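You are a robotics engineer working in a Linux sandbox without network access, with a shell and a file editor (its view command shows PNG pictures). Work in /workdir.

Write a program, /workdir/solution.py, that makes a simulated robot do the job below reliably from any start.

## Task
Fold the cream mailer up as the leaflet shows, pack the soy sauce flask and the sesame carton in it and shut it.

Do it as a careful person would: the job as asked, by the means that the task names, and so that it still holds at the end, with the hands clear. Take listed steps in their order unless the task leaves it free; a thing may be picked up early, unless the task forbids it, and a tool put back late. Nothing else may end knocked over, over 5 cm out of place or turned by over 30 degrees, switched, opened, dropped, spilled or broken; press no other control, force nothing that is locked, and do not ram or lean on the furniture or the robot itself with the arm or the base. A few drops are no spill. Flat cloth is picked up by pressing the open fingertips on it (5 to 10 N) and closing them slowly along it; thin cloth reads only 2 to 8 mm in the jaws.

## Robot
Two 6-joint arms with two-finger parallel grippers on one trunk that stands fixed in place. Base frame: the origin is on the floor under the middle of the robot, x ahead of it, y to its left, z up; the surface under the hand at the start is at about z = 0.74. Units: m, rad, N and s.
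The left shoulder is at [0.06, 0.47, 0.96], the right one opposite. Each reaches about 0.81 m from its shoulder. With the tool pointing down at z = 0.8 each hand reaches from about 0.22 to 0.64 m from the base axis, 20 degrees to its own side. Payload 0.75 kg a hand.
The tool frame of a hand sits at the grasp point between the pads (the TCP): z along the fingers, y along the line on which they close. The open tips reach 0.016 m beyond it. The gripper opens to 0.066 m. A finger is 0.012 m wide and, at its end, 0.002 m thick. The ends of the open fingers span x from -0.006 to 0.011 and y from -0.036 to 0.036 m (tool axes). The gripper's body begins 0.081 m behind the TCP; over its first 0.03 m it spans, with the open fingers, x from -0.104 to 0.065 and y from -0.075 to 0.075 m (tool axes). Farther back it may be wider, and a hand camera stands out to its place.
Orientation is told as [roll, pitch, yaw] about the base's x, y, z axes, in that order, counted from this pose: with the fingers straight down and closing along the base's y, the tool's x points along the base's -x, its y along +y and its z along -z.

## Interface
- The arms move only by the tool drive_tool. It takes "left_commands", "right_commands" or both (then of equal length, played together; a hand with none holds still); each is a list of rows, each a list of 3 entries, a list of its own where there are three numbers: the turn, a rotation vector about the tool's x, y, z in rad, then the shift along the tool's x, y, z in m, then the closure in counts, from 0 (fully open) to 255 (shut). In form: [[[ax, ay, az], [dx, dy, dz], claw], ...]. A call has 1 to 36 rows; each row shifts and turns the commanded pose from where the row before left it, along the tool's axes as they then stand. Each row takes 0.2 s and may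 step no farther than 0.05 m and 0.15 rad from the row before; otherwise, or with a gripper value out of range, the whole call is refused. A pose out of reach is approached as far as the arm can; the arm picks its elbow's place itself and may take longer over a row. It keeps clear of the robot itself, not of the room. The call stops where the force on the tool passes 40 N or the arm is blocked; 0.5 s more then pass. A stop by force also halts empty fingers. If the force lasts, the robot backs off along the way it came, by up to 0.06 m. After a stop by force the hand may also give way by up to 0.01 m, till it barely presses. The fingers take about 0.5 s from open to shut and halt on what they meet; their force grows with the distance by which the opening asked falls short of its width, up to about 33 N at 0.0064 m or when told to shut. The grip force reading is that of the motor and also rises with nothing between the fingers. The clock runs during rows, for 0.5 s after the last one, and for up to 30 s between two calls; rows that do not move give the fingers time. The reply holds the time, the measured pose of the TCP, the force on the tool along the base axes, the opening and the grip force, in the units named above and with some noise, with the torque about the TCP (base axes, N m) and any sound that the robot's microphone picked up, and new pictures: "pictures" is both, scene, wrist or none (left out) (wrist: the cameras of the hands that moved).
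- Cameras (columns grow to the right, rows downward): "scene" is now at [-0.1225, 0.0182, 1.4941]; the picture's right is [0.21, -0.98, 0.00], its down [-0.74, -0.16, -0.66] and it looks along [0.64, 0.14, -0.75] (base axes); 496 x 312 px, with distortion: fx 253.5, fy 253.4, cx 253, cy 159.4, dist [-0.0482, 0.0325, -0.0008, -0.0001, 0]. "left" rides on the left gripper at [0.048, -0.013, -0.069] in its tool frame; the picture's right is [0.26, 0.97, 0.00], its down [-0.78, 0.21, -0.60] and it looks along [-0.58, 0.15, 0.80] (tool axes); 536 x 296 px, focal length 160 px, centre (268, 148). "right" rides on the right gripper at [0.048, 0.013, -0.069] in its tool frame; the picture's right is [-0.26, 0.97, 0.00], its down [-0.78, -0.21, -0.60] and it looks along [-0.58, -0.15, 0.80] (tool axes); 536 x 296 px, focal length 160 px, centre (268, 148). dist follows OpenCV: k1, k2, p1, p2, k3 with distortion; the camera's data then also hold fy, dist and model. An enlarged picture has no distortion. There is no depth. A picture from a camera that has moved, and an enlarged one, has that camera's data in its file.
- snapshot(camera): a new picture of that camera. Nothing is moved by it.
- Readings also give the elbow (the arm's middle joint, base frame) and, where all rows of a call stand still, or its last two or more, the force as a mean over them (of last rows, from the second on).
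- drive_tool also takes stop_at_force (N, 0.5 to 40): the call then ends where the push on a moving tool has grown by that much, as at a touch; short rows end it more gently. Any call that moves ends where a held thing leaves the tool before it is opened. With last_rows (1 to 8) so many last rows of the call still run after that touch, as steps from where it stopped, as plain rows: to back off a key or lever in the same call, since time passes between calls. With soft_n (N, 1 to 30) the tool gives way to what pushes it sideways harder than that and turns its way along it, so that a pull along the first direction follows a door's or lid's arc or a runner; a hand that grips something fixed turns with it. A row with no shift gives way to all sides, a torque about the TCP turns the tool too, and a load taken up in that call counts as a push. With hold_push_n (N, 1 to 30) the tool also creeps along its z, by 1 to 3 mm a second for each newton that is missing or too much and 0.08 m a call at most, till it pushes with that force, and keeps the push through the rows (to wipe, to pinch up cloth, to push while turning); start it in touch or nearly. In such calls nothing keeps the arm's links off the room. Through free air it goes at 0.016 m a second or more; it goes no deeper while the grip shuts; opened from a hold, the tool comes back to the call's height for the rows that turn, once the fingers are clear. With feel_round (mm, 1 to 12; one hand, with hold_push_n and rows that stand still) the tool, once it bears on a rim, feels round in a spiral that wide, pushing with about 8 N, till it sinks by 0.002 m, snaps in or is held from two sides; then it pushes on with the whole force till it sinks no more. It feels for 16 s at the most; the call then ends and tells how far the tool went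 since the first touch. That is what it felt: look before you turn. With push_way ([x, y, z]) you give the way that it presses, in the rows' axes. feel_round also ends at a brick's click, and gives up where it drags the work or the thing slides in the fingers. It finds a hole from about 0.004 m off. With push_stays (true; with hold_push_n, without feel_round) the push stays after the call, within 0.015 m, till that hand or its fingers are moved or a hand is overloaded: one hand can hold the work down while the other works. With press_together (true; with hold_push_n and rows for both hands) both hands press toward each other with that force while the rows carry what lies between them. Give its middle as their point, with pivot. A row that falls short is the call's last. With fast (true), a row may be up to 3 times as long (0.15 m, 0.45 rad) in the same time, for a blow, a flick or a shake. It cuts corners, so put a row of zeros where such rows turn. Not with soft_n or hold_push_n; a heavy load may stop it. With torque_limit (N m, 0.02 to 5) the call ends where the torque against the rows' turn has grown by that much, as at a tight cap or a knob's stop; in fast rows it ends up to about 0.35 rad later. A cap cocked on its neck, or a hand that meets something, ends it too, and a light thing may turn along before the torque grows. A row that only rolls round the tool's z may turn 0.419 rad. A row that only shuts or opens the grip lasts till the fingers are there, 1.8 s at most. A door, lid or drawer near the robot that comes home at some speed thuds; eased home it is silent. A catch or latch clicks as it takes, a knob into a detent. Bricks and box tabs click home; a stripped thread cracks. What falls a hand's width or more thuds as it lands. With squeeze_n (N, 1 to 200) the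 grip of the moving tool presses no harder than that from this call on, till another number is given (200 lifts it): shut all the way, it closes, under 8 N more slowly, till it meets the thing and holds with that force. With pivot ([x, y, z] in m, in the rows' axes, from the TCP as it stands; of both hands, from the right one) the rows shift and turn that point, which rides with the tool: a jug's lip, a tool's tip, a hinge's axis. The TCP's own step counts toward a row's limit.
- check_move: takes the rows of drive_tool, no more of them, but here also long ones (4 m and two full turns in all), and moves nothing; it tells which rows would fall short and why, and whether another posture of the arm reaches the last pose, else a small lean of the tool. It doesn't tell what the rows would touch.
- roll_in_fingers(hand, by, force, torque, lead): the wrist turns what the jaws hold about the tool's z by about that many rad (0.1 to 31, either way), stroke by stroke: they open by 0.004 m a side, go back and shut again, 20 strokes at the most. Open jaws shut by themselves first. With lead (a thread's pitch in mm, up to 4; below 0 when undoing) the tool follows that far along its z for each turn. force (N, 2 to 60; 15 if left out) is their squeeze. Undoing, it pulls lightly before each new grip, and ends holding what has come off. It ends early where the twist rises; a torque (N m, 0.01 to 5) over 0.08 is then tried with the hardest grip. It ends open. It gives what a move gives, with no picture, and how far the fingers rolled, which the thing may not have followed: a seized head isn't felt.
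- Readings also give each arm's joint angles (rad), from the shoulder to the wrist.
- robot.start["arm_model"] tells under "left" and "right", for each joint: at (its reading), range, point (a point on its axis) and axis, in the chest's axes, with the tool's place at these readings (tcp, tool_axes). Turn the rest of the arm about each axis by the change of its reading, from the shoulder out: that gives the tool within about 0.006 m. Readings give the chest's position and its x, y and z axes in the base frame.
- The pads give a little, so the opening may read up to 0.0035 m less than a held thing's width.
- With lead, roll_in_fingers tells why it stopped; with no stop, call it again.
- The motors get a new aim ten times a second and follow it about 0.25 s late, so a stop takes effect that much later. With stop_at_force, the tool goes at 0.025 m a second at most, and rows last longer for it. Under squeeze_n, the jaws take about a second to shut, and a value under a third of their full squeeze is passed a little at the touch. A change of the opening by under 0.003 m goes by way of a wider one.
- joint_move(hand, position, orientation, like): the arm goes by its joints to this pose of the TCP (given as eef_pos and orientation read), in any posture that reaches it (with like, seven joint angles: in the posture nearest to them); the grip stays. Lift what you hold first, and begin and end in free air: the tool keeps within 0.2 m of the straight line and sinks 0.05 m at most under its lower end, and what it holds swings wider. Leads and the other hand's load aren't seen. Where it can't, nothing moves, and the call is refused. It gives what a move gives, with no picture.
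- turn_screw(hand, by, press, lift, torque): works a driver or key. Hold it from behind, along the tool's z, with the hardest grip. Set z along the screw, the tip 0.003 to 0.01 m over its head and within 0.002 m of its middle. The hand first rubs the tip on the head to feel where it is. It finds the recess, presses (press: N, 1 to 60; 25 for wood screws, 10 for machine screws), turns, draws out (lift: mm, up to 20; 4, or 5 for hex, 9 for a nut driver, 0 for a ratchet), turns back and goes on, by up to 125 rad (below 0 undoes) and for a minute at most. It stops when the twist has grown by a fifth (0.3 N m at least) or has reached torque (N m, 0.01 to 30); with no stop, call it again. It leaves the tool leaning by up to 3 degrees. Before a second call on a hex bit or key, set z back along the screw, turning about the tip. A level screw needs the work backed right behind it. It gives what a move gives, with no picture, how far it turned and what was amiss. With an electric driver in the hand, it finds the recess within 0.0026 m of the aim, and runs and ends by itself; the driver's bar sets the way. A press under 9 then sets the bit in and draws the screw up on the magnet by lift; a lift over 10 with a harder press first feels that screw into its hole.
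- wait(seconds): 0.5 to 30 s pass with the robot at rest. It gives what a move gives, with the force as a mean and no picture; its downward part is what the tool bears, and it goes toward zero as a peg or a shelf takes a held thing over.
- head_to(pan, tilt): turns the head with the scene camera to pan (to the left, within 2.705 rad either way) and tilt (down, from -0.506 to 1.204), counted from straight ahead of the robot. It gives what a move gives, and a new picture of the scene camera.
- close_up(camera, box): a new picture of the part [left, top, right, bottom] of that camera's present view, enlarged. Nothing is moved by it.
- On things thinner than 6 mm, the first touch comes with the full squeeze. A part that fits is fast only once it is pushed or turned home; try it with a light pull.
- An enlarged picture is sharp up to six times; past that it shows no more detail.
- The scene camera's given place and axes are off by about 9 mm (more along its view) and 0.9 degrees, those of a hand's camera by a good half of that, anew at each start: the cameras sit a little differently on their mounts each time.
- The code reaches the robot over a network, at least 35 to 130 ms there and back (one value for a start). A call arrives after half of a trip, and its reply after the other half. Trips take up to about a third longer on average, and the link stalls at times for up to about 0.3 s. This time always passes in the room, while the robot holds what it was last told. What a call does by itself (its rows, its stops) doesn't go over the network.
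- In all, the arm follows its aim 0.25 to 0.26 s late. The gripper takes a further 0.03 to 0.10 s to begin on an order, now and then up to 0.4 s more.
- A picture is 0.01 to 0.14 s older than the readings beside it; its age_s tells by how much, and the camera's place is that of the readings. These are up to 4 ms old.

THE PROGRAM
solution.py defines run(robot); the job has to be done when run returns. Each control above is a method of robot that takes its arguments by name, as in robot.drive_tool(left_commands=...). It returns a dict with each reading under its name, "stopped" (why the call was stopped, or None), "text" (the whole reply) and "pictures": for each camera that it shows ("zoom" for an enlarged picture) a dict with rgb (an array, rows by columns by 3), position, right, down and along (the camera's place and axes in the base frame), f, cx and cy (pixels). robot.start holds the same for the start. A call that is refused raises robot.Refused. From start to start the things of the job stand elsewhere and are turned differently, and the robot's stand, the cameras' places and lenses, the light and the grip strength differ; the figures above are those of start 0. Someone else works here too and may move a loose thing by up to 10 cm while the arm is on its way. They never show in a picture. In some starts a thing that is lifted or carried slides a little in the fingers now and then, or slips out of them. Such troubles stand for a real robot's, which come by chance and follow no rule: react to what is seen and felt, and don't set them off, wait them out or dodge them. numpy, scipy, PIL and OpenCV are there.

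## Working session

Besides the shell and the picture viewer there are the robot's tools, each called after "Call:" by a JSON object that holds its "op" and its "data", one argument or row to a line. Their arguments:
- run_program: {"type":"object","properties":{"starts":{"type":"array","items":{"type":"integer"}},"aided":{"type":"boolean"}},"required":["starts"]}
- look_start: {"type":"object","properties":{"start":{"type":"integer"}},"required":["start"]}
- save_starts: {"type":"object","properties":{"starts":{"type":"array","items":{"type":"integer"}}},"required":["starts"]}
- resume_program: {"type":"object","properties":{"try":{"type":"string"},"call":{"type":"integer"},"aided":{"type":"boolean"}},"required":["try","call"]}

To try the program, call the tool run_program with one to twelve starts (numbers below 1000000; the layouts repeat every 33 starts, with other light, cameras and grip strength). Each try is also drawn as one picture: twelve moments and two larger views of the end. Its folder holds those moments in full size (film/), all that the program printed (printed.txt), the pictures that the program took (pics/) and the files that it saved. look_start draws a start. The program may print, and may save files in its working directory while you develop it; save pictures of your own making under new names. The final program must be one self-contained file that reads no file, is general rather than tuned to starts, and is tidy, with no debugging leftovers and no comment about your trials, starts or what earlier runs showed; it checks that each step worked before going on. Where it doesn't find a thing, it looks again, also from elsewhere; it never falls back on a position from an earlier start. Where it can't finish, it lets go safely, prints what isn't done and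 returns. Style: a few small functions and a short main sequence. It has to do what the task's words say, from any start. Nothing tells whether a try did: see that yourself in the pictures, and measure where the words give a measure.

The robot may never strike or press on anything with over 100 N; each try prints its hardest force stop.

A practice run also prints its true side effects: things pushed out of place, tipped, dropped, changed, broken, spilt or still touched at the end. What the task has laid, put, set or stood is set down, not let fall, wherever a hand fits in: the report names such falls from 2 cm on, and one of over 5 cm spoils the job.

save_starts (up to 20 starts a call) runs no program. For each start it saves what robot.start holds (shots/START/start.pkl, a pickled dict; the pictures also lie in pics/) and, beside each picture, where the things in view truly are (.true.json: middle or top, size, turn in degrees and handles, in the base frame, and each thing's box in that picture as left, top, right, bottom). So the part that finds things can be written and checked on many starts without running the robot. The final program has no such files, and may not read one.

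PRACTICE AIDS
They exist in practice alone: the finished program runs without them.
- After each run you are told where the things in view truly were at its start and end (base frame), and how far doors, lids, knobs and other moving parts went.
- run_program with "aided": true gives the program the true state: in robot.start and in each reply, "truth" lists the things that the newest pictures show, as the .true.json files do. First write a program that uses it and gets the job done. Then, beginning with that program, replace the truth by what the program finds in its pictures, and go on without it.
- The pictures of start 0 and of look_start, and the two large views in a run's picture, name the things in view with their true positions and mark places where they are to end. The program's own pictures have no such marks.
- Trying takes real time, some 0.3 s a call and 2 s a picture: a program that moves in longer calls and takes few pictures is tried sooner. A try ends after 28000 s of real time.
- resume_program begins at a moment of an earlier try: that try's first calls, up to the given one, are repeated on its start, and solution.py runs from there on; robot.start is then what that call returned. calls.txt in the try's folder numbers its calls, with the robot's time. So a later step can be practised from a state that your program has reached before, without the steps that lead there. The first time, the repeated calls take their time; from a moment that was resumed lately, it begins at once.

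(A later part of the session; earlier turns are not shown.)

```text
start 3026: the program ran to its end; ended at 578 s after 278 calls; force stops 0; side effects: none; picture: runs/088_start3026/film.png
truly, at the start (base frame, m): cream mailer middle [0.34, 0.068, 0.741], turned -108.0 degrees; soy sauce flask middle [0.444, -0.347, 0.759], turned 145.0 degrees; cream mailer inside top [0.344, 0.067, 0.743], turned -108.0 degrees; sesame carton middle [0.373, -0.297, 0.758], turned 138.0 degrees; cream mailer front wall middle [0.252, 0.097, 0.741], turned to 0.0 degrees (shut 90.0, open 0.0); cream mailer left outer wall middle [0.381, 0.194, 0.741], turned to -0.0 degrees (shut 90.0, open 0.0); cream mailer back wall middle [0.428, 0.04, 0.741], turned to -0.0 degrees (shut 90.0, open 0.0); cream mailer left front ear middle [0.291, 0.212, 0.741], turned to -0.0 degrees (shut 90.0, open 0.0); cream mailer left back ear middle [0.464, 0.155, 0.741], turned to 0.0 degrees (shut 90.0, open 0.0); cream mailer left wall top middle [0.392, 0.229, 0.741], turned to 0.0 degrees (shut 90.0, open 0.0); yellow board middle [0.411, -0.32, 0.744], turned 142.0 degrees; cream mailer right outer wall middle [0.299, -0.057, 0.741], turned to -0.0 degrees (shut 90.0, open 0.0); cream mailer right inner wall middle [0.277, -0.127, 0.741], turned to 0.0 degrees (shut 90.0, open 0.0); cream mailer right front ear middle [0.216, -0.019, 0.741], turned to -0.0 degrees (shut 90.0, open 0.0); cream mailer left inner wall middle [0.403, 0.263, 0.741], turned to 0.0 degrees (shut 90.0, open 0.0); cream mailer right back ear middle [0.389, -0.075, 0.741], turned to 0.0 degrees (shut 90.0, open 0.0)
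truly, at the end (base frame, m): cream mailer middle [0.348, 0.113, 0.741], turned -77.0 degrees; soy sauce flask middle [0.352, 0.115, 0.754], turned 13.0 degrees; sesame carton middle [0.355, 0.113, 0.775], turned 14.0 degrees; cream mailer left wall top middle [0.327, 0.206, 0.809], turned to 85.5 degrees (shut 90.0, open 0.0); yellow board middle [0.411, -0.32, 0.744], turned 142.0 degrees; cream mailer left outer wall middle [0.326, 0.209, 0.775], turned to 89.6 degrees (shut 90.0, open 0.0); cream mailer left back ear middle [0.358, 0.213, 0.773], turned to 89.5 degrees (shut 90.0, open 0.0); cream mailer left inner wall middle [0.328, 0.202, 0.776], turned to 93.8 degrees (shut 90.0, open 0.0); cream mailer left front ear middle [0.293, 0.198, 0.776], turned to 89.5 degrees (shut 90.0, open 0.0); cream mailer left lid wing middle [0.331, 0.193, 0.782], turned to 101.2 degrees (shut 90.0, open 0.0); cream mailer lid middle [0.348, 0.113, 0.806], turned to 91.2 degrees (shut 90.0, open 0.0); cream mailer back wall middle [0.405, 0.126, 0.775], turned to 91.1 degrees (shut 90.0, open 0.0); cream mailer tuck flap middle [0.293, 0.101, 0.774], turned to 88.4 degrees (shut 90.0, open 0.0); cream mailer front wall middle [0.288, 0.1, 0.775], turned to 85.1 degrees (shut 90.0, open 0.0)
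truly, parts that move: cream mailer front wall turns from 90 (shut) to 0 (open) degrees: 0 at the start, 0 to 146.8 on the way, 85.1 at the end; cream mailer left outer wall turns from 90 (shut) to 0 (open) degrees: -0 at the start, -0 to 90.4 on the way, 89.6 at the end; cream mailer back wall turns from 90 (shut) to 0 (open) degrees: -0 at the start, -0 to 146.7 on the way, 91.1 at the end; cream mailer left front ear turns from 90 (shut) to 0 (open) degrees: -0 at the start, -23.5 to 158.9 on the way, 89.5 at the end; cream mailer left back ear turns from 90 (shut) to 0 (open) degrees: 0 at the start, -23.9 to 152.3 on the way, 89.5 at the end; cream mailer left wall top turns from 90 (shut) to 0 (open) degrees: 0 at the start, -0.1 to 98.8 on the way, 85.5 at the end; cream mailer right outer wall turns from 90 (shut) to 0 (open) degrees: -0 at the start, -0.5 to 90.4 on the way, 89.6 at the end; cream mailer right inner wall turns from 90 (shut) to 0 (open) degrees: 0 at the start, 0 to 109.3 on the way, 86.3 at the end
```

```bash
cd /workdir
python3 - <<'E'
import glob,cv2,numpy as np
S=[3003, 3004, 3005, 3007, 3009, 3010, 3014, 3016, 3018, 3019, 3021, 3026]
ims=[]
for s in S:
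    z=sorted(glob.glob(f'runs/088_start{s}/pics/*_zoom.png'))
    r=sorted(glob.glob(f'runs/088_start{s}/pics/*_right.png'))[-1]
    n=int(r.split('/')[-1][:3])
    for f in ([f for f in z if n+11<=int(f.split('/')[-1][:3])][1], z[-1]):
        i=cv2.imread(f); h,w=i.shape[:2]
        i=cv2.resize(i[int(h*.25):int(h*.95),int(w*.22):int(w*.78)],(240,190),interpolation=cv2.INTER_AREA)
        cv2.putText(i,f'{s}',(3,14),0,0.5,(0,0,255),1); ims.append(i)
cv2.imwrite('/tmp/end.png',np.vstack([np.hstack(ims[k:k+6]) for k in range(0,24,6)]))
E
ls runs/088_start3016/pics | grep png | awk -F_ '$1>45 && $1<215' | sed 's/_zoom.png//' | tr '\n' ' '; echo; for s in 3003 3005 3014 3016; do echo "== $s" $(grep joint_move runs/088_start$s/calls.txt | awk '$2>62 && $2<330 {print $1":"$2}'); done; ls runs/088_start3004/pics | grep png | awk -F_ '$1>185 && $1<250' | sed 's/_zoom.png//' | tr '\n' ' '
```

```text
046 047_scene.png 048 053 058 061 074 076 084 095 104 113 114 117 128 130 137 147 148 153 155 158 163 168 170 173 176 186 188 191 202 203 205 208 211 
== 3003 53:87.0 56:92.8
== 3005 66:132.4 69:138.4
== 3014 66:132.8 69:138.6
== 3016 57:96.6 60:102.5 80:163.0 83:168.8 100:215.5 103:221.3
193 194 195 196 198_scene.png 199 200 201 204_right.png 205 217 218 219 221_scene.png 222 223 224 227_right.png 228 232 234 239 240 241 242 243 245_scene.png 246 247 248 
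```

View /tmp/end.png

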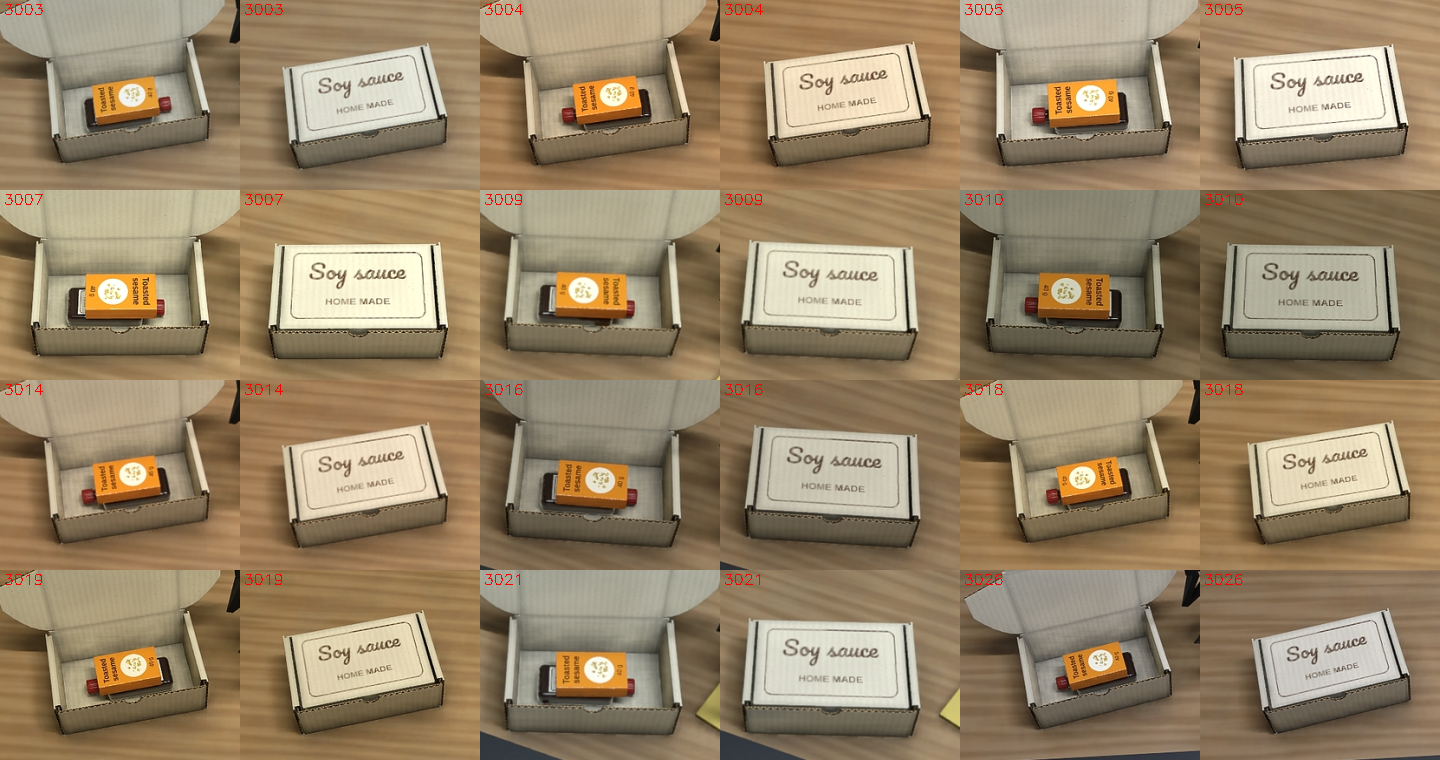

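```bash
cd /workdir; cmp solution.py runs/088_start3026/solution.py && cmp solution.py runs/087_start26/solution.py && echo "identical to tested file"; grep -n -E "open\(|pickle|truth|imread|imwrite|sleep" solution.py || echo "no file access, truth or debug code"; grep -n "print(" solution.py
```

```text
identical to tested file
no file access, truth or debug code
1682:            print(f'{step.__name__}: {trouble}')
1713:        print(f'Not done: {", ".join(to_do)} ({trouble}).')
```

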